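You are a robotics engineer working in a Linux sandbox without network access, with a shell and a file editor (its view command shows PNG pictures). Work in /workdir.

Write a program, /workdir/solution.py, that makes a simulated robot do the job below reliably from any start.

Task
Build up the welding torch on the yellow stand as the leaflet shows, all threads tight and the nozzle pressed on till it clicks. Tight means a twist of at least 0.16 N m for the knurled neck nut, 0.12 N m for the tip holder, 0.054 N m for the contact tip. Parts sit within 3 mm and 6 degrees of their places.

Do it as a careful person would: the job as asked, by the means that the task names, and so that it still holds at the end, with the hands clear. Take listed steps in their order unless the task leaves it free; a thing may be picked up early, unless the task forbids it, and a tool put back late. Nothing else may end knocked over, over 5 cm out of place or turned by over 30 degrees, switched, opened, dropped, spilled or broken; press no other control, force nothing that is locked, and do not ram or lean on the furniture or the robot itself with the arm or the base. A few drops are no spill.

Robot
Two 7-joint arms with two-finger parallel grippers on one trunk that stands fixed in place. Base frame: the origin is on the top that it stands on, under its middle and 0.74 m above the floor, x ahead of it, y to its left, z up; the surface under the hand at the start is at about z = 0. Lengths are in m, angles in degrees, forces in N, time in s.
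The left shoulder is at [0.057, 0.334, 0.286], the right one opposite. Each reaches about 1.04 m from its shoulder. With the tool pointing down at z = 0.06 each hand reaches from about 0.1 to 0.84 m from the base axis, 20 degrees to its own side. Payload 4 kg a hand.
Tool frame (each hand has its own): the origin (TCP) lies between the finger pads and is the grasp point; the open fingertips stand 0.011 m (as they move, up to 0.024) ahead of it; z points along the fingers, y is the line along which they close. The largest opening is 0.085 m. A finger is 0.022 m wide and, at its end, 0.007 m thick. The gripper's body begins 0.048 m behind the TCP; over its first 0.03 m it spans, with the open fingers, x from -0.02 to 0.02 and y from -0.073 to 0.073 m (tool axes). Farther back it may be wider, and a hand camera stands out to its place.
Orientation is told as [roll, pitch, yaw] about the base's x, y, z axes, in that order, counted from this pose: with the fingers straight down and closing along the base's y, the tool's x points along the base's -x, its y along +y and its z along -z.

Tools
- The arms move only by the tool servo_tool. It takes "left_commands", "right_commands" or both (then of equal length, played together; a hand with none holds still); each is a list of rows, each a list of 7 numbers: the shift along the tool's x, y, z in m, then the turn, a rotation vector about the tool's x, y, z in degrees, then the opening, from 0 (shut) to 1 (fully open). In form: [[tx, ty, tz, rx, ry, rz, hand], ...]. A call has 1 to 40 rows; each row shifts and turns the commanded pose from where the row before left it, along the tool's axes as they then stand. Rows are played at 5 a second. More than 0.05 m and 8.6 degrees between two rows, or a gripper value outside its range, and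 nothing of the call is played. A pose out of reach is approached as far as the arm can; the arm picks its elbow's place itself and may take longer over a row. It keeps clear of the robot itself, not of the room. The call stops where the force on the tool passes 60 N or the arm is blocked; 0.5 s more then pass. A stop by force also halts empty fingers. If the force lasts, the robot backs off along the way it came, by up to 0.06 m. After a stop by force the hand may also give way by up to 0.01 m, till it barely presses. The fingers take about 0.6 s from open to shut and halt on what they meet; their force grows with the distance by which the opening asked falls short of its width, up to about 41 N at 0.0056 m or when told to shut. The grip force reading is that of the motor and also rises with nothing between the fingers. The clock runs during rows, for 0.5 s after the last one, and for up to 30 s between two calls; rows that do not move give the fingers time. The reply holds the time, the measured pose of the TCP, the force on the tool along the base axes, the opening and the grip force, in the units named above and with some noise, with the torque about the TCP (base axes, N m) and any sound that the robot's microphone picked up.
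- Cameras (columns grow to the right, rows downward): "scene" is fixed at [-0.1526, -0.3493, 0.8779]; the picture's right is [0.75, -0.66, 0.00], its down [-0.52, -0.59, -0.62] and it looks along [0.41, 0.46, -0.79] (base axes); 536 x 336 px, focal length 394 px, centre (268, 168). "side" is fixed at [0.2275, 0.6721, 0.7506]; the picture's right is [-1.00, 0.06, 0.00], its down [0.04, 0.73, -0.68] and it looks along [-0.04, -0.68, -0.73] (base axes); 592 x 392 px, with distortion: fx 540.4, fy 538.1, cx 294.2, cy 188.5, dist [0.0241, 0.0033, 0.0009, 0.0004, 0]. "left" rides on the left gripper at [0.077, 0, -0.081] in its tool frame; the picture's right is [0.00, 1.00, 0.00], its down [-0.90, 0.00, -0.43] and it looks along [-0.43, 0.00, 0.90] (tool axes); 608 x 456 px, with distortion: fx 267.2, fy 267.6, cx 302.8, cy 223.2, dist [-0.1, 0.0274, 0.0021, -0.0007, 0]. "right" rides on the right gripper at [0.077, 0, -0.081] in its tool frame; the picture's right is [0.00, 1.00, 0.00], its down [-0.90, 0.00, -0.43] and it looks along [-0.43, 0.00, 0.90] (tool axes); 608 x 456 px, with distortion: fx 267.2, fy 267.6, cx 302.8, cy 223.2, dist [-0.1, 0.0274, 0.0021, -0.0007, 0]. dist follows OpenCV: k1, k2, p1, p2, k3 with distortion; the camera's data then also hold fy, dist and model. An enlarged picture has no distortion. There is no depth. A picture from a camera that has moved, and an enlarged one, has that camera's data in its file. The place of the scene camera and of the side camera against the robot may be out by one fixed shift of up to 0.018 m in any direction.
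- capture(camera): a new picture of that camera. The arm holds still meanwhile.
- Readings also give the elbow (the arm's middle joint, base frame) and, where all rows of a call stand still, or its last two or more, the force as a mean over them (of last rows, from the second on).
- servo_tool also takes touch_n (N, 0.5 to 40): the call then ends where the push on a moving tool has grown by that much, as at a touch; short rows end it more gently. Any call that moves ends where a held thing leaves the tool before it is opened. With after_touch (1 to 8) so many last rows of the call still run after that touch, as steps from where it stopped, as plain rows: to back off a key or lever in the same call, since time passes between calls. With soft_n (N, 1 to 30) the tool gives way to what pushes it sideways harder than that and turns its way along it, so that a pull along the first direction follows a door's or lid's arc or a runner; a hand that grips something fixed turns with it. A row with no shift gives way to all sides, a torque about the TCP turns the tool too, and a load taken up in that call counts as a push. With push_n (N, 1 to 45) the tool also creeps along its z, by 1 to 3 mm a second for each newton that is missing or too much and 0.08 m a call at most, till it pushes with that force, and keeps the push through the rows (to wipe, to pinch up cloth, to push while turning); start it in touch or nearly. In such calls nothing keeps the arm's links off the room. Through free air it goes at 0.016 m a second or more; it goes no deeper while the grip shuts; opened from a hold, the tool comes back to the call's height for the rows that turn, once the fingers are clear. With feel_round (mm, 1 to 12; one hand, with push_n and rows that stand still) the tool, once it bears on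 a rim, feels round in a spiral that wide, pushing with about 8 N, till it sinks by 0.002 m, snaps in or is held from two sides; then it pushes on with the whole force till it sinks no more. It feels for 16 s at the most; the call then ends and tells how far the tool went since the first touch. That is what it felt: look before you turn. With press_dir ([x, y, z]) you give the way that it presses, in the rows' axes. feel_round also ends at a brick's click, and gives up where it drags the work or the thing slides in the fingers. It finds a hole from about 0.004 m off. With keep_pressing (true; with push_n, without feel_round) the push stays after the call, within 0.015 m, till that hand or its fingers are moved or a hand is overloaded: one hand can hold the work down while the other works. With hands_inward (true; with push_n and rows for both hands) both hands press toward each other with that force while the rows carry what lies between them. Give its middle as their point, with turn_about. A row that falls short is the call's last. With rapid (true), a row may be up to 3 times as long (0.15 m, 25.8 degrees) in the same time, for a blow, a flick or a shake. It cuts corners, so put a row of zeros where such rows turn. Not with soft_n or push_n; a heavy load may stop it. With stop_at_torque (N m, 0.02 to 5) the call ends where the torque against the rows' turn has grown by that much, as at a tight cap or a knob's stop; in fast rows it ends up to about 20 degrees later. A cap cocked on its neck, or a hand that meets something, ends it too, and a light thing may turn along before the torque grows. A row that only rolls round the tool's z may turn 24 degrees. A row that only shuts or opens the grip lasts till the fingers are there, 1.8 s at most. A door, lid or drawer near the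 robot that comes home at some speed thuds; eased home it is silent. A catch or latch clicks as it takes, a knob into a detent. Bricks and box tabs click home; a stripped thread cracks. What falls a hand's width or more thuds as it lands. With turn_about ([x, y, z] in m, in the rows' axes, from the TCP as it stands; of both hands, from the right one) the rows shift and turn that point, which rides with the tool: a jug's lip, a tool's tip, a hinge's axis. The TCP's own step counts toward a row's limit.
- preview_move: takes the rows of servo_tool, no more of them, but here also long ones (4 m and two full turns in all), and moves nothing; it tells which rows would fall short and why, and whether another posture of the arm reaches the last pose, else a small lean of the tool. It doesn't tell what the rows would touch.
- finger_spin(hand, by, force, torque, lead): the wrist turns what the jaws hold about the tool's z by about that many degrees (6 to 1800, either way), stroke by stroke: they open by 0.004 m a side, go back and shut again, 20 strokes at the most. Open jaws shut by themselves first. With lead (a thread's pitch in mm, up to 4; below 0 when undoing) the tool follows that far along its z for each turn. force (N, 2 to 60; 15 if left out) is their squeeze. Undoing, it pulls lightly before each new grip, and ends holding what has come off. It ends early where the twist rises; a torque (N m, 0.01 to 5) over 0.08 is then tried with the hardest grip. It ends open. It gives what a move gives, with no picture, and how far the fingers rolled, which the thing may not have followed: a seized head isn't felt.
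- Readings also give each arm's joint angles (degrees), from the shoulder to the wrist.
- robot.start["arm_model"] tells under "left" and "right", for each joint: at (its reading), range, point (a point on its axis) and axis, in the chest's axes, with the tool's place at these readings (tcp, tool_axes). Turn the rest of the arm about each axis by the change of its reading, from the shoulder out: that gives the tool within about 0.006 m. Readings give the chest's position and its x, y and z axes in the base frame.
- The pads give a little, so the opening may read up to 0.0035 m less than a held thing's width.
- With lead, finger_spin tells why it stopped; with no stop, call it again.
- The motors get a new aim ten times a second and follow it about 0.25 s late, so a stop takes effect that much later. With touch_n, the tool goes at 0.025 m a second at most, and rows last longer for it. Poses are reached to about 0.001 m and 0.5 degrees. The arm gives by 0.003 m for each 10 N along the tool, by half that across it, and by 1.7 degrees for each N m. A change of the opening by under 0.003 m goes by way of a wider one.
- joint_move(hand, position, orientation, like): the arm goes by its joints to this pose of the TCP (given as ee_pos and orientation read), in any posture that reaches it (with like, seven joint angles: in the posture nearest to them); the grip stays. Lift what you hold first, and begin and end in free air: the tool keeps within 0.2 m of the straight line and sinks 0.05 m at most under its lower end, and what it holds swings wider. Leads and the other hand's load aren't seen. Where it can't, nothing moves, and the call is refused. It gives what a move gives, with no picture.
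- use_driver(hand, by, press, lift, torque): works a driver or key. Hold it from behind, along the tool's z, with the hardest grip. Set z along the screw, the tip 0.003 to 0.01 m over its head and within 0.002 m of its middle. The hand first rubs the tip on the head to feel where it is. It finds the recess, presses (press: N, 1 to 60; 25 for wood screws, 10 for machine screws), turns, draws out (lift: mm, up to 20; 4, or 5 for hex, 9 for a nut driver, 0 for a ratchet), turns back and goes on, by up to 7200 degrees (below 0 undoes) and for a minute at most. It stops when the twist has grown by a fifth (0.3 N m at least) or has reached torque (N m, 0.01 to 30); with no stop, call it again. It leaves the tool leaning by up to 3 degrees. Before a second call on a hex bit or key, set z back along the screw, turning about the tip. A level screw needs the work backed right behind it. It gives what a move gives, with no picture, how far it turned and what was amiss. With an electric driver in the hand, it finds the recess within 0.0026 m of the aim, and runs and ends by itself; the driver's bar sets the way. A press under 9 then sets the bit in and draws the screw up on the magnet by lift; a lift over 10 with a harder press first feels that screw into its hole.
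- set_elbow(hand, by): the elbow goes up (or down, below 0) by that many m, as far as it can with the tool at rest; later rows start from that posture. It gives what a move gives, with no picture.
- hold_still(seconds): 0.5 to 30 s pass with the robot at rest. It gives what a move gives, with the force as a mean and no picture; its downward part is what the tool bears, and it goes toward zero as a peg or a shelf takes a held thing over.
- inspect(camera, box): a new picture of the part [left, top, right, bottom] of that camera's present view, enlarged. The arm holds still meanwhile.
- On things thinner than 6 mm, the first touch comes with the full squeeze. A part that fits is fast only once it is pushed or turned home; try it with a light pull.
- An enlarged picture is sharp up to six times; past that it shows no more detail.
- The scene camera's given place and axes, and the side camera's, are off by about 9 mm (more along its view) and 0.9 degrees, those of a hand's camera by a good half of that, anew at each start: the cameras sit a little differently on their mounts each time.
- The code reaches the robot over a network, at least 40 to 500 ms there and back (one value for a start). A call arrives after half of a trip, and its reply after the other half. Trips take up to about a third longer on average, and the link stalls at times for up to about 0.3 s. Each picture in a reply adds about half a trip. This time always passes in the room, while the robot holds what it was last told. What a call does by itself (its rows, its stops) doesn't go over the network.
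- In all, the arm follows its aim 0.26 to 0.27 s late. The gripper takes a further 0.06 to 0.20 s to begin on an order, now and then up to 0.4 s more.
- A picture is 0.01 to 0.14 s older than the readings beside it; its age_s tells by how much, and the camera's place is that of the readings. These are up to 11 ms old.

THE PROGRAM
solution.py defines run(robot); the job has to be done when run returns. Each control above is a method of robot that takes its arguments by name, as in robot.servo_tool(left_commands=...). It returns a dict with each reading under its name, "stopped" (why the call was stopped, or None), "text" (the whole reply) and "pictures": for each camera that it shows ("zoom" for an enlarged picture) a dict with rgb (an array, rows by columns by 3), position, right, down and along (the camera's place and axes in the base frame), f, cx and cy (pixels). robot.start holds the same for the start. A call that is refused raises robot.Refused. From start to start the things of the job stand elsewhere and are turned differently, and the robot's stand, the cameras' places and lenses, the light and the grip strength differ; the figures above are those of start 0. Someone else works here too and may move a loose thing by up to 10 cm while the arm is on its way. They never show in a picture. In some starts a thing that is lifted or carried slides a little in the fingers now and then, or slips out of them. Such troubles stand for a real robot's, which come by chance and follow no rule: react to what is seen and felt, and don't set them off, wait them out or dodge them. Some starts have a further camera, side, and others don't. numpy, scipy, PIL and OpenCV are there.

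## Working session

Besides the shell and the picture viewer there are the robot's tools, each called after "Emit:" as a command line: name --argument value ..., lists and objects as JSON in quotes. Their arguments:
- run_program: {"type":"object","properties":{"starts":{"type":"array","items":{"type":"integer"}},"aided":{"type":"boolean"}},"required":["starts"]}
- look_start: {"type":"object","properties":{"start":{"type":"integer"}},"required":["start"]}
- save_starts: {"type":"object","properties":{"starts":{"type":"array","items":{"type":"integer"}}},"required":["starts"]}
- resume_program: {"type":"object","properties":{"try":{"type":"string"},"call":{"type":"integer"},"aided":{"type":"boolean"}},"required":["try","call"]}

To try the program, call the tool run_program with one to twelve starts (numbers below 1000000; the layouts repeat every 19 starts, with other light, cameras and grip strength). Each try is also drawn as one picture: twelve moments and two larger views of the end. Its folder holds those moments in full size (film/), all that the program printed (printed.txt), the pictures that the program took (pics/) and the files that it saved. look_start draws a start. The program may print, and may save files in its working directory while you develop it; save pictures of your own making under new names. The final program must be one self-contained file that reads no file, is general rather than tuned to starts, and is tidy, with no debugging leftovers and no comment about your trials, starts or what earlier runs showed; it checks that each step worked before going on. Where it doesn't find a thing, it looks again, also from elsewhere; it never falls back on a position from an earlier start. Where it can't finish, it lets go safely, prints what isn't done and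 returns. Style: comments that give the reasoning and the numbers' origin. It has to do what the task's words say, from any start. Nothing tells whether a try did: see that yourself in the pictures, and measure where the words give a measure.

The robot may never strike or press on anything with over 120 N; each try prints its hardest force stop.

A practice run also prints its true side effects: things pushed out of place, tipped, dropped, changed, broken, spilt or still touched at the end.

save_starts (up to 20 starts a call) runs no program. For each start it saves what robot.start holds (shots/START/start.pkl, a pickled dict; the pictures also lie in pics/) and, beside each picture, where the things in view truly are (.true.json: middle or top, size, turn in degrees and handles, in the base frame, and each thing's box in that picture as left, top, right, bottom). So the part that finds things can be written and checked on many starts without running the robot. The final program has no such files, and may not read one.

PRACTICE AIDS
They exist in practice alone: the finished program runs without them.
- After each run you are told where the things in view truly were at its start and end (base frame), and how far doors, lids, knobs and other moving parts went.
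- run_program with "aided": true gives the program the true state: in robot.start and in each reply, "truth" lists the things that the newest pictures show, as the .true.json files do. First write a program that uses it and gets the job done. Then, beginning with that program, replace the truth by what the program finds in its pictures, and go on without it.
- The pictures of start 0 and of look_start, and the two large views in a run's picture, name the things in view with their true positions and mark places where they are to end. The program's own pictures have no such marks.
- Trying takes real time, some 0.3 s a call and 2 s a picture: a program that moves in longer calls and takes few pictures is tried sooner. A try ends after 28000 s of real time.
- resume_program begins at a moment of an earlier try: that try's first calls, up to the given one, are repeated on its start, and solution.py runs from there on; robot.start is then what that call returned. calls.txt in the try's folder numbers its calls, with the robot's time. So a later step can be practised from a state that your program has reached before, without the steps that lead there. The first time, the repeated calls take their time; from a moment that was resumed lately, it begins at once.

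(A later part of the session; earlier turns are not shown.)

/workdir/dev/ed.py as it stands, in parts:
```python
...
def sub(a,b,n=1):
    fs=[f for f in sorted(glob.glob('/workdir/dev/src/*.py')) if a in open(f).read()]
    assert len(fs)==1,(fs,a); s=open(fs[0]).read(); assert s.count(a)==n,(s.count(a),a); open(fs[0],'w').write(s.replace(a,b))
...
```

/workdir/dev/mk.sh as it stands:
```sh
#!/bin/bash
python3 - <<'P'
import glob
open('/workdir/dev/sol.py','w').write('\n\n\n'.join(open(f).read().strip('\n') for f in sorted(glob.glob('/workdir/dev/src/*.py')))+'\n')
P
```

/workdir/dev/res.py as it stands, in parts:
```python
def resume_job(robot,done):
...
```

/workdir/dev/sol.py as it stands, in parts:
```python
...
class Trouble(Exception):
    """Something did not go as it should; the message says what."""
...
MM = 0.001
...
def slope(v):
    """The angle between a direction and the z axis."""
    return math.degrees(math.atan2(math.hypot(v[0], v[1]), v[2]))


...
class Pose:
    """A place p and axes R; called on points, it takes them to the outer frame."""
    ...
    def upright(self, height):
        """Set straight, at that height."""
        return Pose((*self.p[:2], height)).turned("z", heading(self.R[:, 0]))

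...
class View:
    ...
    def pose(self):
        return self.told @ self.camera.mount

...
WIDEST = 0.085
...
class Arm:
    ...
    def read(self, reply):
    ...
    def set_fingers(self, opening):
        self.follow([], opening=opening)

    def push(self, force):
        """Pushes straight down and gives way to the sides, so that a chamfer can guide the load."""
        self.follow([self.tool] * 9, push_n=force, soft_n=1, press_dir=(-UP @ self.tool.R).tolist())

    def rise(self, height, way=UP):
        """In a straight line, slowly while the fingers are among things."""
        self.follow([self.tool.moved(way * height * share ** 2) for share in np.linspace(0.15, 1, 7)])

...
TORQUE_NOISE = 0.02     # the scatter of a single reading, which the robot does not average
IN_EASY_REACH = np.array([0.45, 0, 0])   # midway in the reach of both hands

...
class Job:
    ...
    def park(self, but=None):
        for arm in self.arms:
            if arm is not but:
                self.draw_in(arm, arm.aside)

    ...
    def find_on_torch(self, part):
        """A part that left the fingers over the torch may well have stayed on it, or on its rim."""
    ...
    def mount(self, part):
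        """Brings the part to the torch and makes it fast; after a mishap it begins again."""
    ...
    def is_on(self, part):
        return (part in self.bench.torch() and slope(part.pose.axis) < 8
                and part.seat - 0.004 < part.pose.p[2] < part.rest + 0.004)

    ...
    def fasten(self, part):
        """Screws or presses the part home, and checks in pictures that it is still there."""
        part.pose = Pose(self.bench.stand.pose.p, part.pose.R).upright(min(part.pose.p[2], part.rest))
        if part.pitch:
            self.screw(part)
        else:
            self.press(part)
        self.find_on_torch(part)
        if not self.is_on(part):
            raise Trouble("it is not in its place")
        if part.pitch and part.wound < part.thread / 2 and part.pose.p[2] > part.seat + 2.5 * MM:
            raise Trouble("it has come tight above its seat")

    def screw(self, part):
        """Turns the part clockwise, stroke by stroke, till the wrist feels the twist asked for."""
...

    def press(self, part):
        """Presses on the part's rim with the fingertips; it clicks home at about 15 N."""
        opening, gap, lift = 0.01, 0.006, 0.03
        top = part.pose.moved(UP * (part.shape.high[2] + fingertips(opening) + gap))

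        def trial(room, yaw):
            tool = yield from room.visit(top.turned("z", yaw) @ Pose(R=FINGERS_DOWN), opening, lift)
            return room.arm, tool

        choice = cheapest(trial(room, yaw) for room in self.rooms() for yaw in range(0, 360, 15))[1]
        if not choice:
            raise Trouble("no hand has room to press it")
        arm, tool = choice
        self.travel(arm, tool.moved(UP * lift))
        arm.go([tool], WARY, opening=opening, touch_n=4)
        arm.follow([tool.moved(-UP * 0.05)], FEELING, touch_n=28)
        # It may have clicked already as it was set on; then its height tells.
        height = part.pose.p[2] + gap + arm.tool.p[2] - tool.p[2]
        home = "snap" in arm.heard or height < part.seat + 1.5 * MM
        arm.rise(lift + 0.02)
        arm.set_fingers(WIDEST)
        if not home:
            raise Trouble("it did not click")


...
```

```bash
cd /workdir/dev; cat src/00_head.py src/20_things.py; cat wrap.py; cat a4.py; ls /workdir; ls /workdir/*/ | tail -30
```

```text
"""Builds up the welding torch on the yellow stand.

The leaflet's order is: neck, knurled nut, insulator, tip holder, gas diffuser, contact tip,
nozzle. Every thing is found by its colour and measured by laying the edges of its model on
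enlarged pictures; the hand cameras are first calibrated on the stand. Arm, grip and path are
chosen with a model of the robot and of all that stands round it. Each part is measured again
in the fingers, set on by touch, screwed or pressed home, and checked in a picture.

Lengths are in m, and in mm where they describe a shape; angles are in degrees.
"""

import heapq
import itertools
import math
from dataclasses import dataclass
from functools import cache, cached_property
from typing import NamedTuple

import cv2
import numpy as np
from numpy.linalg import norm
from scipy.optimize import least_squares
from scipy.spatial import ConvexHull
from scipy.spatial.transform import Rotation


class Trouble(Exception):
    """Something did not go as it should; the message says what."""


# ---------------------------------------------------------------- the things on the bench
# Their sizes were measured by fitting these models to enlarged pictures.

def colour(brightness=(0, 9), greenness=(-9, 9), warmth=(-9, 9)):
    """Bounds on log brightness, log(green^2 / (red blue)) and log(red / blue)."""
    return np.array([brightness, greenness, warmth], float).T


GREEN = colour((3.6, 5.4), (0.14, 0.42), (-0.3, 0.4))
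YELLOW = colour((3.9, 9), (0.55, 9), (0.9, 9))
BRASS = colour((3.3, 9), (0.38, 9), (0.55, 9))
COPPER = colour((3.2, 9), (-0.35, 0.45), (0.6, 9))
RED = colour((3.2, 9), (-9, -0.4), (0.45, 9))
WHITE = colour((4.9, 9), (-0.12, 0.13), (-0.2, 0.45))
PALE = colour((4.5, 9), (-0.12, 0.13), (-0.2, 0.45))   # white, even in the shade
BLACK = colour((0, 4.3), (-0.2, 0.13), (-0.3, 0.3))


def standing(period=1, step=1):
    """Upright poses, at the turns that look different."""
    return [Pose().turned("z", yaw) for yaw in range(0, period, step)]


def tipped(shape, tilt, period=360):
    """Poses that rest on the ground at this tilt, with the middle over the origin."""
    R = turn("y", tilt)
    rest = Pose([-(R @ shape.middle)[0], 0, -(shape.corners @ R[2]).min()], R)
    return [yaw @ rest for yaw in standing(period, 10 if shape.radius < 0.03 else 5)]


@dataclass(eq=False)
class Thing:
    name: str
    shape: Shape
    colour: np.ndarray
    rests: list                 # the poses in which it is most likely to stand
    grain: float                # the step of the search for it
    pose: Pose = None           # where it is, if that is known
    plug: "Thing" = None        # the only piece of it that is not round; it fits at two turns
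    bulk: Shape = None          # the space that it takes up, if it is hollow
    decoys: tuple = ()          # points at which something else seems to have been taken for it

    @property
    def solid(self):
        return Solid(self.shape, self.pose)

    @property
    def middle(self):
        return self.pose(self.shape.middle)


class Band(NamedTuple):
    """A stretch of a part's length that the pads may hold, and its thickness there."""

    low: float
    high: float
    width: float


@dataclass(eq=False, kw_only=True)
class Part(Thing):
    """A part of the torch. Its heights on the torch are those of its foot over the bench."""

    tilts: tuple                # the other tilts at which it can come to rest
    shank: Band                 # a round stretch, by which it is carried
    rim: float                  # the height at which it meets the first narrow fit
    rest: float                 # the height at which it stays on by itself
    seat: float                 # the height at which it is home
    slack: float                # how far short of its rest it may be let go
    pitch: float = 0.0          # of its thread
    torque: float = 0.0         # what the task calls tight
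    flats: Band = None          # a hexagon by which it is turned, with flats across its x axis
    flange: Band = None
    snaps: bool = False
    by_foot: bool = False       # whether a hand last came for it from its foot's end
    misses: int = 0             # how often in a row it could not be picked up
    wound: float = 0.0          # how far it has been turned since it was set on
    grain: float = 1.2 * MM

    @property
    def band(self):
        """Where it is held; from that end, a thicker foot is in the way of the shank."""
        return (self.flats or self.flange or self.shank) if self.by_foot else self.shank

    @property
    def steady(self):
        """The tilts at which it is best set down; a plug is too small a foot to stand on."""
        return self.tilts[:1] if self.plug else (0, self.tilts[0])

    @property
    def waist(self):
        return UP * (self.band.low + self.band.high) / 2

    @property
    def thread(self):
        """The turn that takes it from where it rests to its seat."""
        return (self.rest - self.seat) / self.pitch * 360

    def level(self, more=0):
        """Its height on the thread, once it is turned that much more."""
        return max(self.rest - (self.wound + more) * self.pitch / 360, self.seat)

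    @cached_property
    def falls(self):
        return [tipped(self.shape, tilt, 360 if tilt < 180 else 60 if self.flats else 1)
                for tilt in self.tilts]


WALL_SHAPE = Shape([slab(1500, 100, 0, 1500) + (0, 100, 0)], spacing=1000)


def make_stand():
    """Plate, block, black body, threaded socket, side pipe and bolts."""
    def level(body, x, z):
        return body[:, [0, 2, 1]] + (x, 0, z)

    bodies = [slab(60, 45, 0, 9.6), slab(30, 26, 9.6, 45.3),
              lathe((19, 45.3), (19, 77.5), (15.5, 80.6)),
              lathe((11.7, 80.6), (11.7, 96.2), (11.3, 97)),
              level(lathe((8.6, 26), (8.6, 51.5)), 0, 27)]
    bodies += [lathe((5.8, 9.6), (5.8, 13.5), sides=6) + at for at in oblong(48, 33, 0)]
    bodies += [level(lathe((4.6, -26), (4.6, -29.5), sides=6), x, 17) for x in (-21, 21)]
    return Thing("stand", Shape(bodies, [oblong(6.6, 4.6, 97)], 2), YELLOW, standing(360, 6), 4 * MM)


def make_block():
    """The nylon block in which the neck waits."""
    return Thing("nylon block", Shape([slab(60, 30, 0, 24)], spacing=2), WHITE,
                 standing(180, 6), 4 * MM)


def make_leaflet():
    """A sloping board on a flat foot; its y axis points away from the reader."""
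    bodies = [prism(210, (-92, 0), (-92, 2.5), (59, 265), (62, 263)),
              prism(210, (-92, 0), (-92, 2.5), (96, 2.5), (96, 0))]
    return Thing("leaflet", Shape(bodies, spacing=8), WHITE, standing(360, 5), 10 * MM,
                 bulk=Shape([np.vstack(bodies)], spacing=8))


def make_parts():
    """The parts, in the leaflet's order."""
    foot = [slab(6.2, 4.2, -14, 0, bevel=0.3) * (1, 1, -1), lathe((11, 14), (11, 18))]
    plug = Thing("plug", Shape(foot + [lathe((8.5, 18), (8.5, 40))], spacing=0.5, chrome=(17.9, 41)),
                 BRASS, standing(180, 15), MM)
    neck = Shape(foot + [lathe((8.5, 18), (8.5, 89)), lathe((5.5, 89), (5.5, 102)),
                         lathe((3.9, 102), (3.9, 109), (3, 110))], chrome=(18.1, 88.9))
    nut = Shape([lathe((18.7, 0), (18.7, 14)), lathe((16.6, 14), (16.6, 18.3), (15.8, 19))],
                [ring(9.7, 19), ring(12.3, 0)])
    insulator = Shape([lathe((13.5, 0), (13.5, 2.5)), lathe((10.5, 2.5), (10.5, 13.2), (9.8, 14))],
                      [ring(6.5, 14), ring(6.5, 0)])
    holder = Shape([lathe((9.2, 0), (9.2, 11.7), sides=6), lathe((6, 11.7), (6, 27.3), (5.3, 28))],
                   [ring(3.4, 28), ring(4.4, 0)])
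    diffuser = Shape([lathe((9.5, 0), (9.5, 13.3), (8.9, 14))], [ring(6.9, 14), ring(6.9, 0)])
    tip = Shape([lathe((2.4, 0), (2.9, 0.5), (2.9, 6)), lathe((5, 6), (5, 25), (3.25, 31.4), (2.6, 32))],
                [ring(0.7, 32, sides=12)])
    nozzle = Shape([lathe((13.3, 0), (13.3, 45), (10.2, 67))], [ring(8.1, 67), ring(10.8, 0)])
    return [
        Part("torch neck", neck, BRASS, standing(), tilts=(92,), grain=2 * MM,
             shank=Band(0.022, 0.087, 0.017), plug=plug,
             rim=0.097, rest=0.083, seat=0.083, slack=0.007),
        Part("knurled neck nut", nut, BLACK, standing(), tilts=(90, 180),
             shank=Band(0.002, 0.012, 0.037), pitch=0.0015, torque=0.16,
             rim=0.158, rest=0.0925, seat=0.088, slack=0.0025),
        Part("insulator", insulator, RED, standing(), tilts=(106, 180),
             shank=Band(0.004, 0.013, 0.021), flange=Band(0, 0.003, 0.027),
             rim=0.193, rest=0.172, seat=0.172, slack=0.007),
        Part("tip holder", holder, BRASS, standing(60, 15), tilts=(97, 180),
             shank=Band(0.014, 0.027, 0.012), flats=Band(0.002, 0.012, 0.017),
             pitch=0.00125, torque=0.12,
             rim=0.193, rest=0.191, seat=0.186, slack=0.001),
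        Part("gas diffuser", diffuser, PALE, standing(), tilts=(90,),
             shank=Band(0.002, 0.013, 0.019),
             rim=0.214, rest=0.198, seat=0.198, slack=0.007),
        Part("contact tip", tip, COPPER, standing(), tilts=(90,),
             shank=Band(0.008, 0.025, 0.010), pitch=0.001, torque=0.054,
             rim=0.214, rest=0.212, seat=0.208, slack=0.001),
        Part("gas nozzle", nozzle, COPPER, standing(), tilts=(90, 180), grain=2 * MM,
             shank=Band(0.004, 0.045, 0.026), snaps=True,
             rim=0.212, rest=0.186, seat=0.175, slack=0.004),
    ]




# ======== DEV WRAPPER (not part of the final program)
import pickle as _pk, time as _tm, traceback as _tb
np.set_printoptions(precision=4,suppress=True,linewidth=170)
_F=open('log.txt','w'); _print=print; _T0=_tm.time(); _CAP=3000
def print(*a):
    _print(*a,file=_F,flush=True)
    if str(a[0]).startswith(('The ','Giv','real')) and not a[0].endswith('is on.'): _print(*a)
_TRUTH={}; _LOG=[]; _T=[0]
class _Rec:
    def __init__(s,robot):
        s.robot=robot; s.start=robot.start; s.Refused=robot.Refused; s.note('start',{},robot.start)
    def note(s,name,k,r):
        for t in r.get('truth',[]): _TRUTH[t['name']]=t
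        _T[0]=r.get('time',_T[0])
        r=dict(r); r['pictures']={c:{**p,'rgb':cv2.imencode('.png',np.ascontiguousarray(p['rgb']))[1]} for c,p in r.get('pictures',{}).items()}
        _LOG.append((name,k,r))
    def __getattr__(s,name):
        def call(**k):
            assert _tm.time()-_T0<_CAP,'dev time cap'
            try: r=getattr(s.robot,name)(**k)
            except s.robot.Refused as e:
                print('   REFUSED',name,e); _LOG.append((name,k,str(e))); raise
            s.note(name,k,r)
            extra=[l for l in r['text'].split('\n') if not l.startswith(('left_','right_','chest','time')) and 'joints allow' not in l]
            if name not in('capture','inspect') and (extra or name=='set_elbow'):
                h=k.get('hand') or ('left' if 'left_commands' in k else 'right')
                print(f'   #{len(_LOG)-1} t{_T[0]:.0f}',name[:5],h[0],r[h+'_ee_pos'],'F',r[h+'_wrist_force'],'T',r[h+'_torque'],'w',r[h+'_width'],' '.join(extra).replace('the force on the tool changed by as much as was asked','TOUCH').split('; the comm')[0].replace('stopped in ','').replace(' (right hand)','').replace(' (left hand)','')[:90])
            return r
        return call
_fit=fit; _FITS=[]
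def fit(views,thing,*a,**k):
    f=_fit(views,thing,*a,**k); _FITS.append(f); f.views=views; return f
def _trace(cls,name):
    old=getattr(cls,name)
    def new(self,*a,**k):
        del _FITS[:]; t=_tm.process_time(); r=old(self,*a,**k); thing=next(x for x in a if isinstance(x,Thing))
        fs=sorted(_FITS,key=lambda f:-f.merit); tr=_TRUTH.get(thing.name)
        if fs:
            P=(a[0].tool@a[0].load.pose) if name=='measure_held' else r; f=min(fs,key=lambda f:norm(f.pose.p-P.p)) if P else fs[0]; ok=P and norm(f.pose.p-P.p)<1e-6; f=f if ok else fs[0]; m=f.pose(thing.shape.middle); alt=[g.merit for g in fs if abs(slope(g.pose.axis)-slope(f.pose.axis))>30]
            print(f' #{len(_LOG)-1} t{_T[0]:.0f} {name.replace("measure_held","held")[:4]} {thing.name.split()[-1]}','+'.join(v.camera.name[:2] for v in f.views),'OK' if ok else 'NO',f's{f.support:.2f} sh{f.share:.2f} c{f.tint:.2f} alt{max(alt,default=0):.2f}',m,f'tilt{slope(f.pose.axis):.1f}',
                  f"err {np.round((m-tr['centre'])*1e3,1)} T{tr['tilt']}" if tr else '',f'{_tm.process_time()-t:.1f}s')
            _HOOK(name,thing,f,r)
        return r
    setattr(cls,name,new)
_HOOK=lambda *a:None
_trace(Bench,'recognise'); _trace(Bench,'measure_held'); _trace(Bench,'measure_on_torch')
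def _lean(part,tool):
    g=part.pose.inv()@tool; return round(np.degrees(np.arctan2(g.R[2,0],-g.R[2,2])))
_pp,_ps=plan_pick,plan_strokes
def plan_pick(rooms,part,*a):
    C=_pp(rooms,part,*a); c=C and C[0]; print('PLAN',part.name,f'{c[0].name} lean {_lean(part,c[1])} {c[1].p} q {inverse(c[0].shoulder,c[1]).round()} open {c.opening:.3f} way {c.way[2]:.2f} place {a[0].index(C[1])}' if c else 'NONE'); return C
def plan_strokes(rooms,part,*a):
    c=_ps(rooms,part,*a); print('STROKES',f'{c[0].name} lean {_lean(part,c[1])} z {c[1].p[2]:.4f} arc {c[2]}' if c else 'NONE'); return c
_cal=Job.calibrate
def _cal2(self):
    _cal(self); print('CAL',self.bench.stand.pose.p,round(heading(self.bench.stand.pose.R[:,0]),2),*[f'\n    {c.name} {np.round(c.mount.p*1e3,1)} {np.round(np.degrees(rotvec(c.mount.R)),2)}' for c in self.bench.cameras])
Job.calibrate=_cal2
_run=run
def run(robot):
    t=_tm.time()
    try: _run(_Rec(robot))
    except Exception as e: _tb.print_exc(file=_F); _print('EXC',repr(e))
    finally:
        _pk.dump(_LOG,open('rec.pkl','wb')); print(f'real {_tm.time()-t:.0f} cpu {_tm.process_time():.0f} sim {_T[0]} calls {len(_LOG)} mb {__import__("resource").getrusage(0).ru_maxrss//1000}')
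import pickle,glob,sys,collections
C=collections.defaultdict(collections.Counter)
for d in sorted(glob.glob('/workdir/runs/'+sys.argv[1]+'_start*/rec.pkl')):
    L=pickle.load(open(d,'rb')); T={}
    for n,k,r in L:
        if isinstance(r,dict):
            for t in r.get('truth',[]): T[t['name']]=t
    for n,t in T.items():
        if t['centre'][2]>0.09: C[n][t['tilt']]+=1
for n,c in C.items(): print(n,sorted(c.items()))
dev
pics
runs
shots
solution.py
start0
20
21
22
23
24
25
26
27
28
29
3
30
31
32
33
34
35
36
37
38
39
4
5
6
7
8
9

/workdir/start0/:
pics
```

```bash
cd /workdir/dev; sed -n 343,365p src/80_job.py; cat src/60_bench.py; cat ../runs/039*/printed.txt; cat ../runs/039*/log.txt | head -20
```

```text
    def mount(self, part):
        """Brings the part to the torch and makes it fast; after a mishap it begins again."""
        self.shunned, lost_at, mishap, in_vain = [], self.bench.stand.pose.p, False, 0
        for _ in range(ATTEMPTS):
            try:
                if mishap:
                    self.take_stock(part)
                    mishap = False
                # What twice could not be picked up may only look like the part.
                if part.misses >= 2 and part.pose and part not in self.bench.torch():
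                    part.decoys, part.pose, part.misses = (*part.decoys, part.middle), None, 0
                if not (part.pose or self.search(part, lost_at)):
                    break
                # What twice would not go fast is not sitting right, and is set on anew.
                if not self.is_on(part) or in_vain == 2:
                    in_vain = 0
                    self.move(part, self.torch_place(part))
                if self.is_on(part):
                    in_vain += 1
                    if part.pitch or part.snaps:
                        self.fasten(part)
                    return

# ---------------------------------------------------------------- finding things

BORNE_OUT = 0.55    # the merit above which a fit is believed
EXPECTED = 0.42     # the same where the part is expected; an empty place scores under 0.25
NEAR = 0.015        # how far from its known place a thing may show before it counts as moved


def slide(part):
    """How far a part can slide in the fingers and still be held."""
    return float(np.clip(0.65 * part.shape.high[2], 0.014, 0.043))


def best_fit(views, thing, guesses, play, axes=np.eye(3), *, key):
    """The best of the fits that these guesses lead to."""
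    found = max((fit(views, thing, pose, play, axes) for pose in guesses), key=key)
    if not thing.plug:
        return found
    # The neck keeps its roll unless the plug shows another; from near its axis the collar hides it.
    if thing.pose:
        found.pose = found.pose.turned("z", heading(thing.pose.R[:, 0] @ found.pose.R))
    pose, view = found.pose, max(views, key=lambda view: slope(found.pose.inv()(view.pose.p)))
    if slope(pose.inv()(view.pose.p)) < 28:
        return found

    def rolled(spin):
        # The plug is fitted by itself, or a small error of place would pass for a large turn.
        plug = fit([view], thing.plug, pose @ spin, (2, 2, 2, 0, 0, 20), pose.R)
        whole = fit(views, thing, Pose(pose.p, plug.pose.R), (*play[:3], 0, 0, 0), axes)
        return plug.form + 2 * whole.form + 0.04 * abs(plug.pose.R[:, 0] @ pose.R[:, 0]), whole

    return max(map(rolled, thing.plug.rests), key=lambda each: each[0])[1]


def locate(views, part, expected, guesses, *play):
    """The best fit from these guesses, with a slight leaning toward the expected pose.

    In the hand's shade colours are not to be trusted, so the form alone counts.
    """
    return best_fit(views, part, guesses, *play,
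                    key=lambda found: found.form - 3 * norm(found.pose.p - expected.p))


def variants(neck, pose):
    """The neck at each roll and swung a little; at a wrong roll, a fit clings to one flat."""
    middle = Pose(pose(neck.shape.middle))
    return [middle.turned("z", swing) @ middle.inv() @ pose @ spin
            for swing in (-5, -2.5, 0, 2.5, 5) for spin in standing(180, 30)]


def heights(part, pose, low, high):
    """The pose at heights from low to high above its own, close enough for a fit to bridge."""
    step = 2 * part.grain
    return [pose.moved(UP * step * k) for k in range(round(low / step), round(high / step) + 1)]


def parallax(point, eye, other):
    """The sine of the angle between two lines of sight to the point."""
    return norm(np.cross(unit(eye - point), unit(other - point)))


class Bench:
    """What is known of the bench and the things on it, and the looking that keeps it true."""

    def __init__(self, robot, arms):
        self.arms = arms
        self.fixed = [Camera(robot, name) for name in ("scene", "side")
                      if name in robot.start["pictures"]]
        self.cameras = [arm.camera for arm in arms] + self.fixed
        self.stand, self.leaflet, self.block = make_stand(), make_leaflet(), make_block()
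        self.parts = make_parts()
        self.outline = np.zeros((0, 2), np.float32)   # of the bench top, as far as it was seen

    def solids(self, but=None):
        """Everything but the arms."""
        things = [self.stand, self.leaflet, self.block, *self.parts]
        return TRUNK + [thing.solid for thing in things if thing.pose and thing is not but]

    def wall(self):
        """The wall rises from the edge of the bench that the stand's side pipe points to."""
        edge = ((self.outline - self.stand.pose.p[:2]) @ self.stand.pose.R[:2, 1]).max()
        return Solid(WALL_SHAPE, self.stand.pose @ Pose((0, edge, 0)))

    def inland(self, point):
        """How far inside the bench's edges the point lies."""
        return cv2.pointPolygonTest(self.outline, point[:2].tolist(), True)

    def ground(self, points):
        """The points let down on the bench, or on the plate or the block under them."""
        points = points * (1, 1, 0)
        for thing in (self.stand, self.block):
            if thing.pose:
                points[thing.solid.distance(points + UP * MM) < 0, 2] = thing.shape.bodies[0][:, 2].max()
        return points

    def on_torch(self, height):
        return self.stand.pose.moved(UP * height)

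    def torch(self):
        """The stand and the parts that are on it."""
        return [self.stand] + [part for part in self.parts if part.pose
                               and norm((part.pose.p - self.stand.pose.p)[:2]) < 0.012]

    def screens(self, camera, thing):
        """What may hide the thing from the camera."""
        arms = [solid for arm in self.arms for solid in arm.solids]
        eye = camera.told().p
        return self.solids(but=thing) + [solid for solid in arms if solid.distance(eye) > 0.01]

    def overlook(self, camera):
        """A whole picture; the large green areas in it add to the known bench top."""
        view = camera.capture()
        green = view.coloured(GREEN) & ~view.outline(self.screens(camera, None))
        green = cv2.morphologyEx(np.uint8(green), cv2.MORPH_OPEN, np.ones((7, 7)))
        for contour in cv2.findContours(green, cv2.RETR_EXTERNAL, cv2.CHAIN_APPROX_SIMPLE)[0]:
            if cv2.contourArea(contour) > 0.03 * green.size:
                corners = np.vstack([self.outline, view.on_level(contour, 0)[:, :2]])
                self.outline = cv2.convexHull(np.float32(corners))[:, 0]
        return view

    def look(self, camera, thing, point, doubt):
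        """An enlarged picture of the thing, whose middle is within doubt of the point; or None."""
        box = camera.window(point, thing.shape.radius + doubt)
        if box is None:
            return None
        view = camera.zoom(box)
        view.screens = [solid for solid in self.screens(camera, thing) if view.outline([solid]).any()]
        return view

    def recognise(self, view, thing, point, doubt):
        """The thing's pose, if the view shows it resting within doubt of the point."""
        def merit(found):
            decoy = any(norm(found.pose(thing.shape.middle) - each) < 0.03 for each in thing.decoys)
            return found.merit if self.has_room(thing, found.pose) and not decoy else 0

        if view is None:
            return None
        offsets, groups = point * (1, 1, 0) + lattice(doubt, thing.grain), [thing.rests]
        if isinstance(thing, Part):
            offsets, groups = self.ground(offsets), groups + thing.falls
        guesses = [pose for poses in groups for pose in sweep([view], thing, poses, offsets)[:3]]
        # A part that has no room to lie as it seems to may lean on what is in its way.
        for pose in [pose for pose in guesses if pose.is_lying and not self.has_room(thing, pose)]:
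            if leaning := self.propped(thing, pose, view.pose.p):
                guesses += sweep([view], thing, leaning, lattice(NEAR, thing.grain))[:3]
        if thing.plug:
            guesses = [sweep([view], thing, variants(thing, pose), lattice(5 * MM, MM))[0]
                       for pose in guesses]
        play = ON_THE_GROUND if view.camera.calibrated else SEEMINGLY
        found = best_fit([view], thing, guesses, play, key=merit)
        # A neck that stands at a slot stands in it, which one view can hardly tell by itself.
        for slot in self.slots(point, doubt) if thing.plug else []:
            sunk = fit([view], thing, sweep([view], thing, [slot], lattice(NEAR, thing.grain))[0])
            if sunk.merit > max(BORNE_OUT, merit(found) - 0.15):
                return Pose(sunk.pose.p, slot.R)
        return self.off_the_stand(thing, found.pose) if merit(found) > BORNE_OUT else None

    def off_the_stand(self, thing, pose):
        """The nearest pose outside the stand, whose edges draw on the fit of a part beside them."""
        if isinstance(thing, Part) and not pose.is_lying:
            for shift in sorted(lattice(3 * MM, 0.25 * MM), key=norm):
                lifted = Solid(thing.shape, pose.moved(shift + UP * 2 * MM))
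                if self.stand.solid.gap(lifted, MM) > 0.7 * MM:
                    return pose.moved(shift)
        return pose

    def has_room(self, thing, pose, gap=-4 * MM):
        """Whether a part at that pose keeps this gap to stand, block and leaflet."""
        return not isinstance(thing, Part) or all(
            Solid(other.bulk or other.shape, other.pose).gap(Solid(thing.shape, pose), 0.01) > gap
            for other in (self.stand, self.block, self.leaflet) if other.pose)

    def propped(self, part, pose, eye):
        """Poses that look like this one from the eye, with one end down and the other propped up."""
        ray, found = pose(part.shape.middle) - eye, []
        for yaw, tilt in itertools.product((-10, -5, 0, 5, 10), range(36, 145, 2)):
            rest = Pose().turned("z", heading(pose.axis) + yaw) @ tipped(part.shape, tilt, 1)[0]
            rest = rest.moved((eye + ray * (rest(part.shape.middle) - eye)[2] / ray[2]) * (1, 1, 0))
            corners = rest(part.shape.corners)
            rest = rest.moved(UP * self.ground(corners[corners[:, 2] < MM])[:, 2].max())
            leans = not self.has_room(part, rest.moved(UP * 3 * MM), 2.9 * MM)
            if leans and self.has_room(part, rest, -3 * MM):
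                found.append(rest)
        return found

    def slots(self, point, doubt):
        """Where the neck can be in the block: either end may have the slot, 14 mm deep."""
        poses = [self.block.pose @ Pose((x, 0, 0.01)) for x in (-0.03, 0.03) if self.block.pose]
        return [pose for pose in poses if norm((pose.p - point)[:2]) < doubt + NEAR]

    def spot(self, camera, thing, point, doubt):
        """Looks for the thing near the point, and notes its pose if it is there."""
        pose = self.recognise(self.look(camera, thing, point, doubt), thing, point, doubt)
        thing.pose = pose or thing.pose
        return pose is not None

    def find(self, thing, views):
        """Looks for the thing where these whole pictures show its colour, or anything strange."""
        thing.pose, leads = None, []
        for view in views:
            view.screens = self.screens(view.camera, thing)
            known = grown(view.outline(view.screens), 5)
            for mask, cost in ((view.coloured(thing.colour), 0), (~view.coloured(GREEN), 3)):
                leads += [(cost + misfit, view.camera, point, thing.shape.radius + 0.008)
                          for misfit, point in view.patches(mask, known, (thing.plug or thing).shape)
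                          if cost + misfit < 6 and self.inland(point) > -0.02]
            if thing.plug and self.block.pose and view.shows(self.block.pose([UP * 0.03])).all():
                leads.append((0, view.camera, self.block.pose(UP * 0.065), 0.02))
        # Near cameras come first, and none looks twice at the same place.
        leads.sort(key=lambda lead: lead[0] + 3 * norm(lead[1].told().p - lead[2]))
        tried = []
        for _, camera, point, doubt in leads:
            again = any(camera is other and norm(point - spot) < doubt / 2 for other, spot in tried)
            if len(tried) < 10 and not again:
                tried.append((camera, point))
                if self.spot(camera, thing, point, doubt):
                    return True
        return False

    def find_on_top(self, thing, views):
        """Looks for a part on the stand and the block, where find masks it out with them."""
        return isinstance(thing, Part) and any(
            self.spot(view.camera, thing, base.pose(UP * 0.02), 0.08)
            for base in (self.stand, self.block) if base.pose
            for view in views if view.camera in self.watchers(base, base.pose))

    def refind(self, thing, views):
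        """Like find, but what is not found is still kept clear of where it was."""
        before, found = thing.pose, self.find(thing, views)
        thing.pose = thing.pose or before
        return found

    def watchers(self, thing, pose):
        """The cameras that would see the thing at that pose, and how well."""
        merits = {camera: camera.outlook(Solid(thing.shape, pose), self.screens(camera, thing))
                  for camera in self.cameras}
        return {camera: merit for camera, merit in merits.items() if merit > 0}

    def second_sight(self, arm, tool):
        """How much another camera would add to the hand's own view of its load, with the tool there."""
        screens = [Solid(shape, tool) for shape in hand_shapes(arm.width)] + self.solids()
        load = Solid(arm.load.shape, tool @ arm.load.pose)
        return max((camera.outlook(load, screens) * parallax(load.pose.p, tool(SIGHT.p), camera.told().p)
                    for camera in self.cameras if camera is not arm.camera), default=0)

    def close_ups(self, part, pose, doubt):
        """Enlarged pictures of a part off the ground: the best, and the one that adds most to it."""
        merits, views = self.watchers(part, pose), []
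        while merits and len(views) < 2:
            best = max(merits, key=merits.get)
            views.append(self.look(best, part, pose(part.shape.middle), doubt))
            merits = {camera: merit * parallax(pose.p, best.told().p, camera.told().p)
                      for camera, merit in merits.items() if camera is not best}
        return views

    def measure_held(self, arm, part, knocked=False):
        """Notes how the part sits between the pads now."""
        pose = arm.tool @ arm.load.pose
        if not (views := self.close_ups(part, pose, slide(part))):
            return
        # Its weight can only draw it straight down, which even one camera tells.
        pads = Pose(pose(part.shape.middle)).turned("z", heading(arm.tool.R[:, 1]) - 90)
        guesses = heights(part, pose, -slide(part), 0.006)
        found = locate(views, part, pose, guesses, (0.3, 0.3, 5, 0.1, 0, 0), pads.R)
        if parallax(pads.p, views[0].pose.p, views[-1].pose.p) > 0.4:
            # A knock may also shift or pivot it; without one, that has to show clearly.
            poses = [pads.turned("y", pivot) @ pads.inv() @ pose for pivot in range(-30, 31, 3)]
            guesses = sweep(views, part, poses, lattice(slide(part), part.grain, pads.R[:, 0], UP))[:6]
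            free = locate(views, part, pose, guesses + [found.pose], (3, 0.3, 3, 0.1, 8, 0), pads.R)
            if free.form > found.form + (0.02 if knocked else 0.09):
                found = free
        if found.form > EXPECTED:
            arm.load = Solid(part.shape, arm.tool.inv() @ found.pose)

    def measure_on_torch(self, part, pose):
        """Looks for the part at that pose on the torch, or caught somewhat higher, or cocked."""
        if not (views := self.close_ups(part, pose, 0.03)):
            return None
        found = locate(views, part, pose, heights(part, pose, -0.008, 0.03), (1, 1, 5, 1, 1, 5))
        if found.form < BORNE_OUT:
            cocked = [pose.turned("z", way).turned("y", tilt).turned("z", -way)
                      for tilt in (6, 12) for way in range(0, 360, 30)]
            guesses = sweep(views, part, cocked, np.outer(np.arange(-0.004, 0.03, part.grain), UP))
            found = locate(views, part, pose, guesses[:4] + [found.pose], (1, 1, 5, 1, 1, 5))
        return found.pose if found.form > EXPECTED else None

push [ 0.4394 -0.11    0.266 ] F [-2.3 -0.5 22.7] tilt 0.8  [0.442, -0.109, 0.209] 2
push [ 0.4362 -0.1107  0.2659] F [-2.3 -1.  24.8] tilt 1.2  [0.44, -0.11, 0.209] 0
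push [ 0.4351 -0.1105  0.2658] F [-0.9  0.8 24.8] tilt 1.1  [0.439, -0.11, 0.208] 0
up [ 0.4322 -0.1128  0.2718] F [ 0.3 -0.2  0.4] tilt 0.6  [0.439, -0.11, 0.208] 0
real 46 cpu 1 sim 1192.2 calls 5 mb 98
real 46 cpu 1 sim 1192.2 calls 5 mb 98
```

```bash
cd /workdir/dev; tail -32 ../runs/038_start127/log.txt | cut -c1-200; grep -l "did not click" ../runs/03[5-8]*/log.txt
```

```text
   #398 t886 servo l [0.4261, -0.1025, 0.2495] F [-0.2, 0.0, 0.2] T [0.01, -0.02, 0.02] w 0.01 row 7: TOUCH
   #400 t890 servo l [0.4247, -0.1055, 0.2474] F [-0.7, -0.8, 0.4] T [0.0, 0.04, -0.03] w 0.01 row 6: TOUCH
 #404 t893 meas tip le+sc OK s0.88 sh0.90 c0.91 alt0.00 [ 0.4396 -0.1101  0.2282] tilt0.1 err [-0.4 -0.1  0.2] T0 0.6s
STROKES right lean 0 z 0.2446 arc 270
   #435 t1033 servo r [0.4397, -0.1097, 0.2398] F [-0.9, 0.0, 0.1] T [-0.04, 0.02, 0.03] w 0.0098 row 33: the torque grew by the amount asked
The contact tip has borne a twist of 0.09 N m.
 #444 t1044 meas tip ri+le OK s0.64 sh0.78 c0.87 alt0.00 [ 0.4406 -0.1104  0.2226] tilt0.1 err [ 0.6 -0.4 -1.4] T0 0.6s
The contact tip is on.
PLAN gas nozzle left lean 0 [ 0.2114 -0.2514  0.03  ] q [-75.  55.  71.   0.  54.   9.] open 0.036 way 1.00 place 0
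 #449 t1068 reco nozzle le OK s0.76 sh1.00 c0.88 alt0.36 [ 0.2108 -0.2508  0.0335] tilt0.0 err [-0.2 -0.8 -0.5] T0 0.2s
   #454 t1084 servo l [0.4005, -0.1619, 0.3089] F [0.7, 0.8, -0.4] T [0.01, -0.02, -0.01] w 0.0001 heard: thud, thud, thud
The DROP gas nozzle way [0.4005, -0.1619, 0.3089]
The gas nozzle: it slipped out of the fingers.
 #457 t1086 meas nozzle sc+le NO s0.23 sh1.00 c0.16 alt0.00 [ 0.4473 -0.1075  0.2232] tilt11.8 err [ 23.3 233.5 209.2] T90 0.9s
 #460 t1094 meas nozzle le+sc NO s0.17 sh1.00 c0.18 alt0.00 [ 0.4397 -0.1019  0.2206] tilt12.5 err [ 15.7 239.1 206.6] T90 0.9s
 #462 t1094 meas nozzle le+sc NO s0.14 sh1.00 c0.13 alt0.00 [ 0.44   -0.1113  0.2468] tilt0.5 err [ 16.  229.7 232.8] T90 0.8s
 #471 t1107 reco block ri OK s0.83 sh1.00 c0.84 alt0.00 [ 0.6928 -0.0614  0.012 ] tilt0.0 err [-0.2  0.6  0. ] T0 0.2s
 #472 t1107 reco nozzle ri OK s0.88 sh1.00 c0.93 alt0.39 [ 0.4245 -0.3415  0.0133] tilt90.0 err [ 0.5 -0.5 -0.7] T90 0.7s
 #474 t1112 reco nozzle ri OK s0.85 sh1.00 c0.91 alt0.26 [ 0.4242 -0.3409  0.0133] tilt90.0 err [ 0.2  0.1 -0.7] T90 0.2s
PLAN gas nozzle right lean 50 [ 0.4249 -0.3353  0.0318] q [-31.  47. 117.  52.  48.  20.] open 0.036 way 1.00 place 0
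 #476 t1119 reco nozzle ri OK s0.88 sh1.00 c0.91 alt0.23 [ 0.424  -0.3426  0.0133] tilt90.0 err [ 0.  -1.6 -0.7] T90 0.2s
 #483 t1137 held nozzle ri+sc OK s0.60 sh1.00 c0.67 alt0.00 [ 0.4409 -0.1109  0.3278] tilt0.5 err [-0.1  0.1  0.8] T0 1.4s
   #487 t1150 servo r [0.4272, -0.0971, 0.2162] F [0.4, -0.7, -1.6] T [0.06, 0.04, 0.01] w 0.0271 row 22: TOUCH
 #492 t1156 meas nozzle ri+le OK s0.67 sh1.00 c0.50 alt0.00 [ 0.4423 -0.1072  0.2234] tilt3.0 err [0.3 2.8 4.4] T3 1.1s
   #495 t1168 servo r [0.4413, -0.1093, 0.2751] F [-0.2, -0.3, 0.0] T [0.02, 0.05, 0.01] w 0.01 row 17: TOUCH
The gas nozzle: it did not click.
 #499 t1172 meas nozzle ri+le OK s0.87 sh1.00 c0.77 alt0.00 [ 0.442  -0.1105  0.2139] tilt4.5 err [-0.  -0.5  0.9] T4 1.0s
   #502 t1182 servo r [0.4425, -0.1093, 0.2675] F [-1.6, -0.7, 3.7] T [-0.03, 0.05, 0.0] w 0.01 heard: snap row 21: TOUCH
 #506 t1186 meas nozzle ri+le OK s0.94 sh1.00 c0.76 alt0.00 [ 0.4416 -0.1103  0.2101] tilt4.9 err [-0.4 -0.3  1.1] T5 0.9s
The gas nozzle is on.
The torch is built up.
real 1795 cpu 104 sim 1194.3 calls 509 mb 373
../runs/035_start127/log.txt
../runs/035_start132/log.txt
../runs/035_start136/log.txt
../runs/037_start143/log.txt
../runs/037_start145/log.txt
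../runs/038_start127/log.txt
```

```bash
cd /workdir/runs; for d in 03[3-8]_start*; do echo "$d $(grep -E 'meas nozzle.* OK|did not click|snap' $d/log.txt | sed -E 's/.*meas nozzle ([a-z+]+) OK.* ([0-9.]+) *\] tilt([0-9.]+) .* T([0-9]+).*/[\1 z\2 t\3 T\4]/; s/.*did not click.*/NOCLICK/; s/.*snap.*/snap/' | tr '\n' ' ')"; done
```

```text
033_start113 [ri+le z0.2132 t1.3 T1] snap [ri+le z0.2083 t0.5 T0] 
033_start114 
033_start115 [ri+sc z0.2124 t0.5 T0] snap [ri+sc z0.2079 t0.7 T0] 
033_start116 [le+sc z0.2126 t0.6 T0] snap [le+sc z0.2084 t0.1 T0] 
033_start118 [ri+si z0.2128 t0.5 T1] snap [ri+si z0.2082 t0.5 T0] 
033_start119 [ri+le z0.2201 t1.2 T1] NOCLICK [ri+le z0.2195 t1.9 T2] snap [ri+le z0.2093 t0.3 T0] 
033_start120 [ri+si z0.2142 t0.8 T0] snap [ri+si z0.2093 t0.5 T0] 
033_start121 [ri+sc z0.2137 t0.5 T0] snap [ri+sc z0.2087 t0.3 T0] 
033_start122 [ri+le z0.2136 t1.1 T1] snap [ri+le z0.2086 t0.3 T0] 
033_start123 [ri+le z0.2196 t2.6 T2] snap [ri+sc z0.208 t0.1 T0] 
033_start124 [le+sc z0.2129 t0.9 T1] snap [le+sc z0.2082 t0.3 T0] 
033_start126 [ri+si z0.2114 t1.5 T1] snap [ri+si z0.207 t0.4 T0] 
034_start114 
035_start127 [le+sc z0.2195 t2.1 T2] NOCLICK [le+sc z0.218 t2.2 T3] snap [le+sc z0.2089 t0.0 T0] 
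035_start128 [le+sc z0.2195 t1.0 T1] snap [ri+le z0.2085 t0.2 T0] 
035_start129 [ri+sc z0.2134 t0.8 T0] snap [ri+sc z0.2084 t0.2 T0] 
035_start130 [ri+sc z0.2131 t0.6 T0] snap [ri+sc z0.2082 t1.0 T0] 
035_start131 [le+ri z0.2132 t0.2 T0] snap [le+ri z0.2086 t0.5 T0] 
035_start132 [ri+le z0.2196 t2.3 T2] NOCLICK [ri+le z0.2192 t2.6 T3] snap [ri+le z0.2089 t0.3 T0] 
035_start133 [ri+sc z0.2134 t0.4 T0] snap [ri+sc z0.2086 t0.1 T0] 
035_start134 [ri+sc z0.2124 t0.8 T0] snap [ri+sc z0.2081 t0.3 T0] 
035_start135 [le+si z0.2129 t0.4 T0] snap [le+si z0.2082 t0.6 T0] 
035_start136 [ri+si z0.2194 t2.2 T2] NOCLICK [ri+si z0.218 t1.2 T3] snap [ri+si z0.209 t0.6 T1] 
035_start137 [ri+sc z0.213 t0.8 T1] snap [ri+sc z0.2081 t0.2 T0] 
035_start138 [ri+le z0.2205 t1.9 T2] snap [ri+le z0.2102 t0.5 T0] 
037_start139 
037_start140 [le+sc z0.2124 t1.0 T1] snap [le+sc z0.208 t0.3 T0] 
037_start141 [ri+le z0.2211 t5.9 T6] snap [ri+le z0.2095 t2.0 T2] 
037_start142 [le+sc z0.2128 t2.5 T2] snap [ri+le z0.2065 t0.2 T0] 
037_start143 [le+sc z0.219 t1.1 T1] NOCLICK [le+sc z0.2187 t2.2 T2] snap [le+sc z0.2083 t0.1 T0] 
037_start144 [le+sc z0.2156 t1.0 T1] snap [ri+le z0.2068 t0.6 T0] 
037_start145 [ri+si z0.219 t0.8 T1] NOCLICK [ri+si z0.2104 t3.4 T3] snap [ri+si z0.2082 t0.0 T0] 
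037_start146 [le+sc z0.2122 t0.7 T0] snap [le+sc z0.2088 t0.6 T0] 
037_start147 [le+sc z0.2124 t0.9 T1] snap [ri+le z0.2083 t0.1 T0] 
037_start150 [le+ri z0.2136 t1.0 T1] snap [le+ri z0.207 t0.2 T0] 
037_start151 
037_start152 [ri+si z0.2135 t0.4 T0] snap [ri+si z0.2086 t0.2 T0] 
038_start127 [ri+le z0.2234 t3.0 T3] NOCLICK [ri+le z0.2139 t4.5 T4] snap [ri+le z0.2101 t4.9 T5] 
038_start142 [ri+le z0.2143 t1.1 T1] snap [ri+le z0.2097 t0.2 T0] 
038_start148 [ri+sc z0.2134 t1.7 T1] snap [ri+sc z0.2088 t0.2 T0] 
038_start149 [ri+sc z0.2135 t0.3 T0] snap [ri+sc z0.2086 t0.4 T0] 
038_start151 [ri+le z0.2214 t0.6 T1] snap [ri+le z0.209 t0.3 T0] 
038_start153 [le+sc z0.2135 t3.4 T4] snap [le+sc z0.2069 t1.5 T0] 
038_start154 [ri+si z0.212 t1.9 T2] snap [le+si z0.2077 t1.0 T0] 
038_start155 [ri+sc z0.213 t0.4 T1] snap [ri+sc z0.2084 t0.4 T0] 
038_start156 [ri+si z0.2127 t0.9 T0] snap [ri+si z0.2084 t0.3 T0] 
038_start157 [ri+sc z0.2137 t0.8 T0] snap [ri+sc z0.2088 t1.1 T0] 
```

```bash
cd /workdir/dev; cp -r src src_bak_0610; cat ed.py mkres.py; head -c 1500 res.py
```

```text
import glob
def sub(a,b,n=1):
    fs=[f for f in sorted(glob.glob('/workdir/dev/src/*.py')) if a in open(f).read()]
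    assert len(fs)==1,(fs,a); s=open(fs[0]).read(); assert s.count(a)==n,(s.count(a),a); open(fs[0],'w').write(s.replace(a,b))
def between(f,a,b,new):
    f=glob.glob(f'/workdir/dev/src/{f}*')[0]
    s=open(f).read(); i=s.index(a); j=s.index(b,i) if b else len(s); open(f,'w').write(s[:i]+new+s[j:])
"""python mkres.py RUN CALL > res.py : text of a dev helper that rebuilds the Job at that moment"""
import sys
from rp import *
R=Run(sys.argv[1]); i=int(sys.argv[2]); R.place_all(i); B=R.bench
P=lambda p:(p.p.round(6).tolist(),p.R.round(8).tolist())
print(f'''
def resume_job(robot,done):
    robot.start=dict(robot.start); robot.start["pictures"]={{n:robot.capture(camera=n)["pictures"][n] for n in {list(R.cams)}}}
    J=Job(robot); B=J.bench
    for c in B.cameras: c.mount=Pose(*{ {n:P(c.mount) for n,c in R.cams.items()} }[c.name]); c.calibrated=True
    D={ {t.name:P(t.pose) for t in (B.stand,B.leaflet,B.block,*B.parts) if t.pose} }
    for t in (B.stand,B.leaflet,B.block,*B.parts): t.pose=Pose(*D[t.name]) if t.name in D else None
    B.outline=np.float32(B.stand.pose([[-.64,-.3,0],[.64,-.3,0],[.64,.55,0],[-.64,.55,0]])[:,:2])
    for arm in J.arms:
        outward = np.r_[-60 * arm.side, DRAWN_IN, 0]
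        if Room(arm, B).is_free(arm.lookout, outward, ON_THE_WAY): arm.aside = outward
    del J.undone[:done]
    return J
''')

def resume_job(robot,done):
    robot.start=dict(robot.start); robot.start["pictures"]={n:robot.capture(camera=n)["pictures"][n] for n in ['left', 'right', 'scene', 'side']}
    J=Job(robot); B=J.bench
    for c in B.cameras: c.mount=Pose(*{'left': ([-0.0016, 0.0017, -0.0146], [[0.99994925, -0.00245109, 0.00977176], [0.00243574, 0.99999578, 0.00158271], [-0.00977559, -0.00155883, 0.999951]]), 'right': ([0.0019, 0.0, -0.0039], [[0.999988, -0.00035376, -0.00488656], [0.00034437, 0.9999981, -0.00192071], [0.00488723, 0.001919, 0.99998622]]), 'scene': ([-0.0045, 0.0014, -0.0043], [[0.99993893, 0.0106756, 0.00285903], [-0.01061553, 0.99973839, -0.02025982], [-0.00307457, 0.02022823, 0.99979066]]), 'side': ([0.0053, 0.0149, -0.0045], [[0.99995868, -0.00056635, -0.00907299], [0.00048082, 0.99995545, -0.00942688], [0.00907792, 0.00942213, 0.9999144]])}[c.name]); c.calibrated=True
    D={'stand': ([0.19, -0.0402, 0.0], [[0.0010472, 0.99999945, 0.0], [-0.99999945, 0.0010472, 0.0], [0.0, 0.0, 1.0]]), 'leaflet': ([0.537, 0.029, 0.0], [[-0.30901699, 0.95105652, 0.0], [-0.95105652, -0.30901699, 0.0], [0.0, 0.0, 1.0]]), 'nylon block': ([0.269, -0.291, 0.0], [[-0.42261826, 0.90630779, 0.0], [-0.90630779, -0.42261826, 0.0], [0.0, 0.0, 1.0]]), 'torch neck': ([0.19, -0.04, 0.083], [[0.0, 1.0, 0.0], [-1.0, 0.0, 0.0], [0.0, 0.0, 1.0]]), 'knurled neck nut': ([0.19, -0.04, 0.088], [[0.66913061, -0.74314483, 0.0], [0.74314483, 0.66913061, 0.0], [0.0, 0.0, 1.0]]), 'insulator': ([0.19, -0.04, 0.172],
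```

```bash
cd /workdir/dev; export OMP_NUM_THREADS=1 OPENBLAS_NUM_THREADS=1
python - <<'P'
from ed import *
sub('''IN_EASY_REACH = np.array''','''COCKED = 3              # half the tilt that the task allows, and five times a picture's error
IN_EASY_REACH = np.array''')
sub('''        part.pose = Pose(self.bench.stand.pose.p, part.pose.R).upright(min(part.pose.p[2], part.rest))
        if part.pitch:
            self.screw(part)
        else:
            self.press(part)
        self.find_on_torch(part)
        if not self.is_on(part):
            raise Trouble("it is not in its place")
''','''        cocked = slope(part.pose.axis) > COCKED
        part.pose = Pose(self.bench.stand.pose.p, part.pose.R).upright(min(part.pose.p[2], part.rest))
        if part.pitch:
            self.screw(part)
        else:
            self.press(part, cocked)
        self.find_on_torch(part)
        if not self.is_on(part):
            raise Trouble("it is not in its place")
        if part.snaps and slope(part.pose.axis) > COCKED:
            raise Trouble("it has clicked in cocked")
''')
sub('''    def press(self, part):''','''    def press(self, part, cocked):''')
sub('''        # It may have clicked already as it was set on; then its height tells.
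        height = part.pose.p[2] + gap + arm.tool.p[2] - tool.p[2]
        home = "snap" in arm.heard or height < part.seat + 1.5 * MM
''','''        # It may have clicked already as it was set on; then its height tells.
        height = part.pose.p[2] + gap + arm.tool.p[2] - tool.p[2]
        home = "snap" in arm.heard or height < part.seat + 1.5 * MM
        # Under a hand that gives way to the sides, it rights itself by 2 to 3 degrees a push.
        for _ in range(2 if cocked else 0):
            arm.push(25)
            home = home or "snap" in arm.heard
''')
P
./mk.sh; awk 'length>105' sol.py; python mkres.py 038_start127 506 > res.py; cat > x3.py <<'P'
def _run(robot):
    J=resume_job(robot,6); arm=J.arms[1]; arm.opening=0.01
    arm.rise(0.05); arm.set_fingers(WIDEST)
    part=J.bench.parts[-1]; J.handled=part
    J.find_on_torch(part); J.mount(part); J.park()
P
./mkdev.sh res.py x3.py; python -c "import ast;ast.parse(open('../solution.py').read())"; tail -c 1500 res.py
```

```text
0.0, 1.0]]), 'leaflet': ([0.531, 0.191, 0.0], [[0.98480775, -0.17364818, 0.0], [0.17364818, 0.98480775, 0.0], [0.0, 0.0, 1.0]]), 'nylon block': ([0.693, -0.062, 0.0], [[0.98162718, -0.190809, 0.0], [0.190809, 0.98162718, 0.0], [0.0, 0.0, 1.0]]), 'torch neck': ([0.44, -0.11, 0.083], [[-0.99939083, -0.0348995, 0.0], [0.0348995, -0.99939083, 0.0], [0.0, 0.0, 1.0]]), 'knurled neck nut': ([0.44, -0.11, 0.088], [[-0.35836795, 0.93358043, 0.0], [-0.93358043, -0.35836795, 0.0], [0.0, 0.0, 1.0]]), 'insulator': ([0.439, -0.11, 0.172], [[0.87461971, -0.48480962, 0.0], [0.48480962, 0.87461971, 0.0], [0.0, 0.0, 1.0]]), 'tip holder': ([0.44, -0.11, 0.186], [[-0.9781476, 0.20791169, 0.0], [-0.20791169, -0.9781476, 0.0], [0.0, 0.0, 1.0]]), 'gas diffuser': ([0.441, -0.11, 0.198], [[-0.25881905, 0.96592583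, 0.0], [-0.96592583, -0.25881905, 0.0], [0.0, 0.0, 1.0]]), 'contact tip': ([0.44, -0.11, 0.208], [[0.93358043, 0.35836795, 0.0], [-0.35836795, 0.93358043, 0.0], [0.0, 0.0, 1.0]]), 'gas nozzle': ([0.442, -0.11, 0.175], [[0.62932039, 0.77714596, 0.0], [-0.77714596, 0.62932039, 0.0], [0.0, 0.0, 1.0]])}
    for t in (B.stand,B.leaflet,B.block,*B.parts): t.pose=Pose(*D[t.name]) if t.name in D else None
    B.outline=np.float32(B.stand.pose([[-.64,-.3,0],[.64,-.3,0],[.64,.55,0],[-.64,.55,0]])[:,:2])
    for arm in J.arms:
        outward = np.r_[-60 * arm.side, DRAWN_IN, 0]
        if Room(arm, B).is_free(arm.lookout, outward, ON_THE_WAY): arm.aside = outward
    del J.undone[:done]
    return J
```

Emit:
resume_program --try "038_start127" --call 502 --aided true

```text
start 127: the program ran to its end; ended at 1213 s after 19 calls; force stops 0; side effects: ts nozzle was dropped, not set down; ts neck was dropped, not set down; picture: runs/040_start127/film.png
truly, at the start (base frame, m): torch neck middle [0.722, -0.057, 0.065], turned 11.0 degrees; insulator middle [0.259, -0.119, 0.007], turned -32.0 degrees; gas diffuser middle [0.293, -0.004, 0.007], turned -17.0 degrees; knurled neck nut middle [0.172, -0.165, 0.01], turned -135.0 degrees; tip holder middle [0.539, -0.27, 0.014], turned 104.0 degrees; contact tip middle [0.825, -0.078, 0.016], turned -102.0 degrees; gas nozzle middle [0.211, -0.25, 0.034], turned -21.0 degrees; leaflet middle [0.531, 0.191, 0.133], turned 10.0 degrees; nylon block middle [0.693, -0.062, 0.012], turned 11.0 degrees
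truly, at the end (base frame, m): torch neck middle [0.44, -0.11, 0.138], turned 178.0 degrees; insulator middle [0.439, -0.11, 0.179], turned 30.0 degrees; knurled neck nut middle [0.44, -0.11, 0.098], turned -111.0 degrees; contact tip middle [0.44, -0.11, 0.224], turned -21.0 degrees; gas nozzle middle [0.439, -0.11, 0.208], turned -50.0 degrees; leaflet middle [0.531, 0.191, 0.133], turned 10.0 degrees
real 75 cpu 2 sim 1213.2 calls 20 mb 176
```

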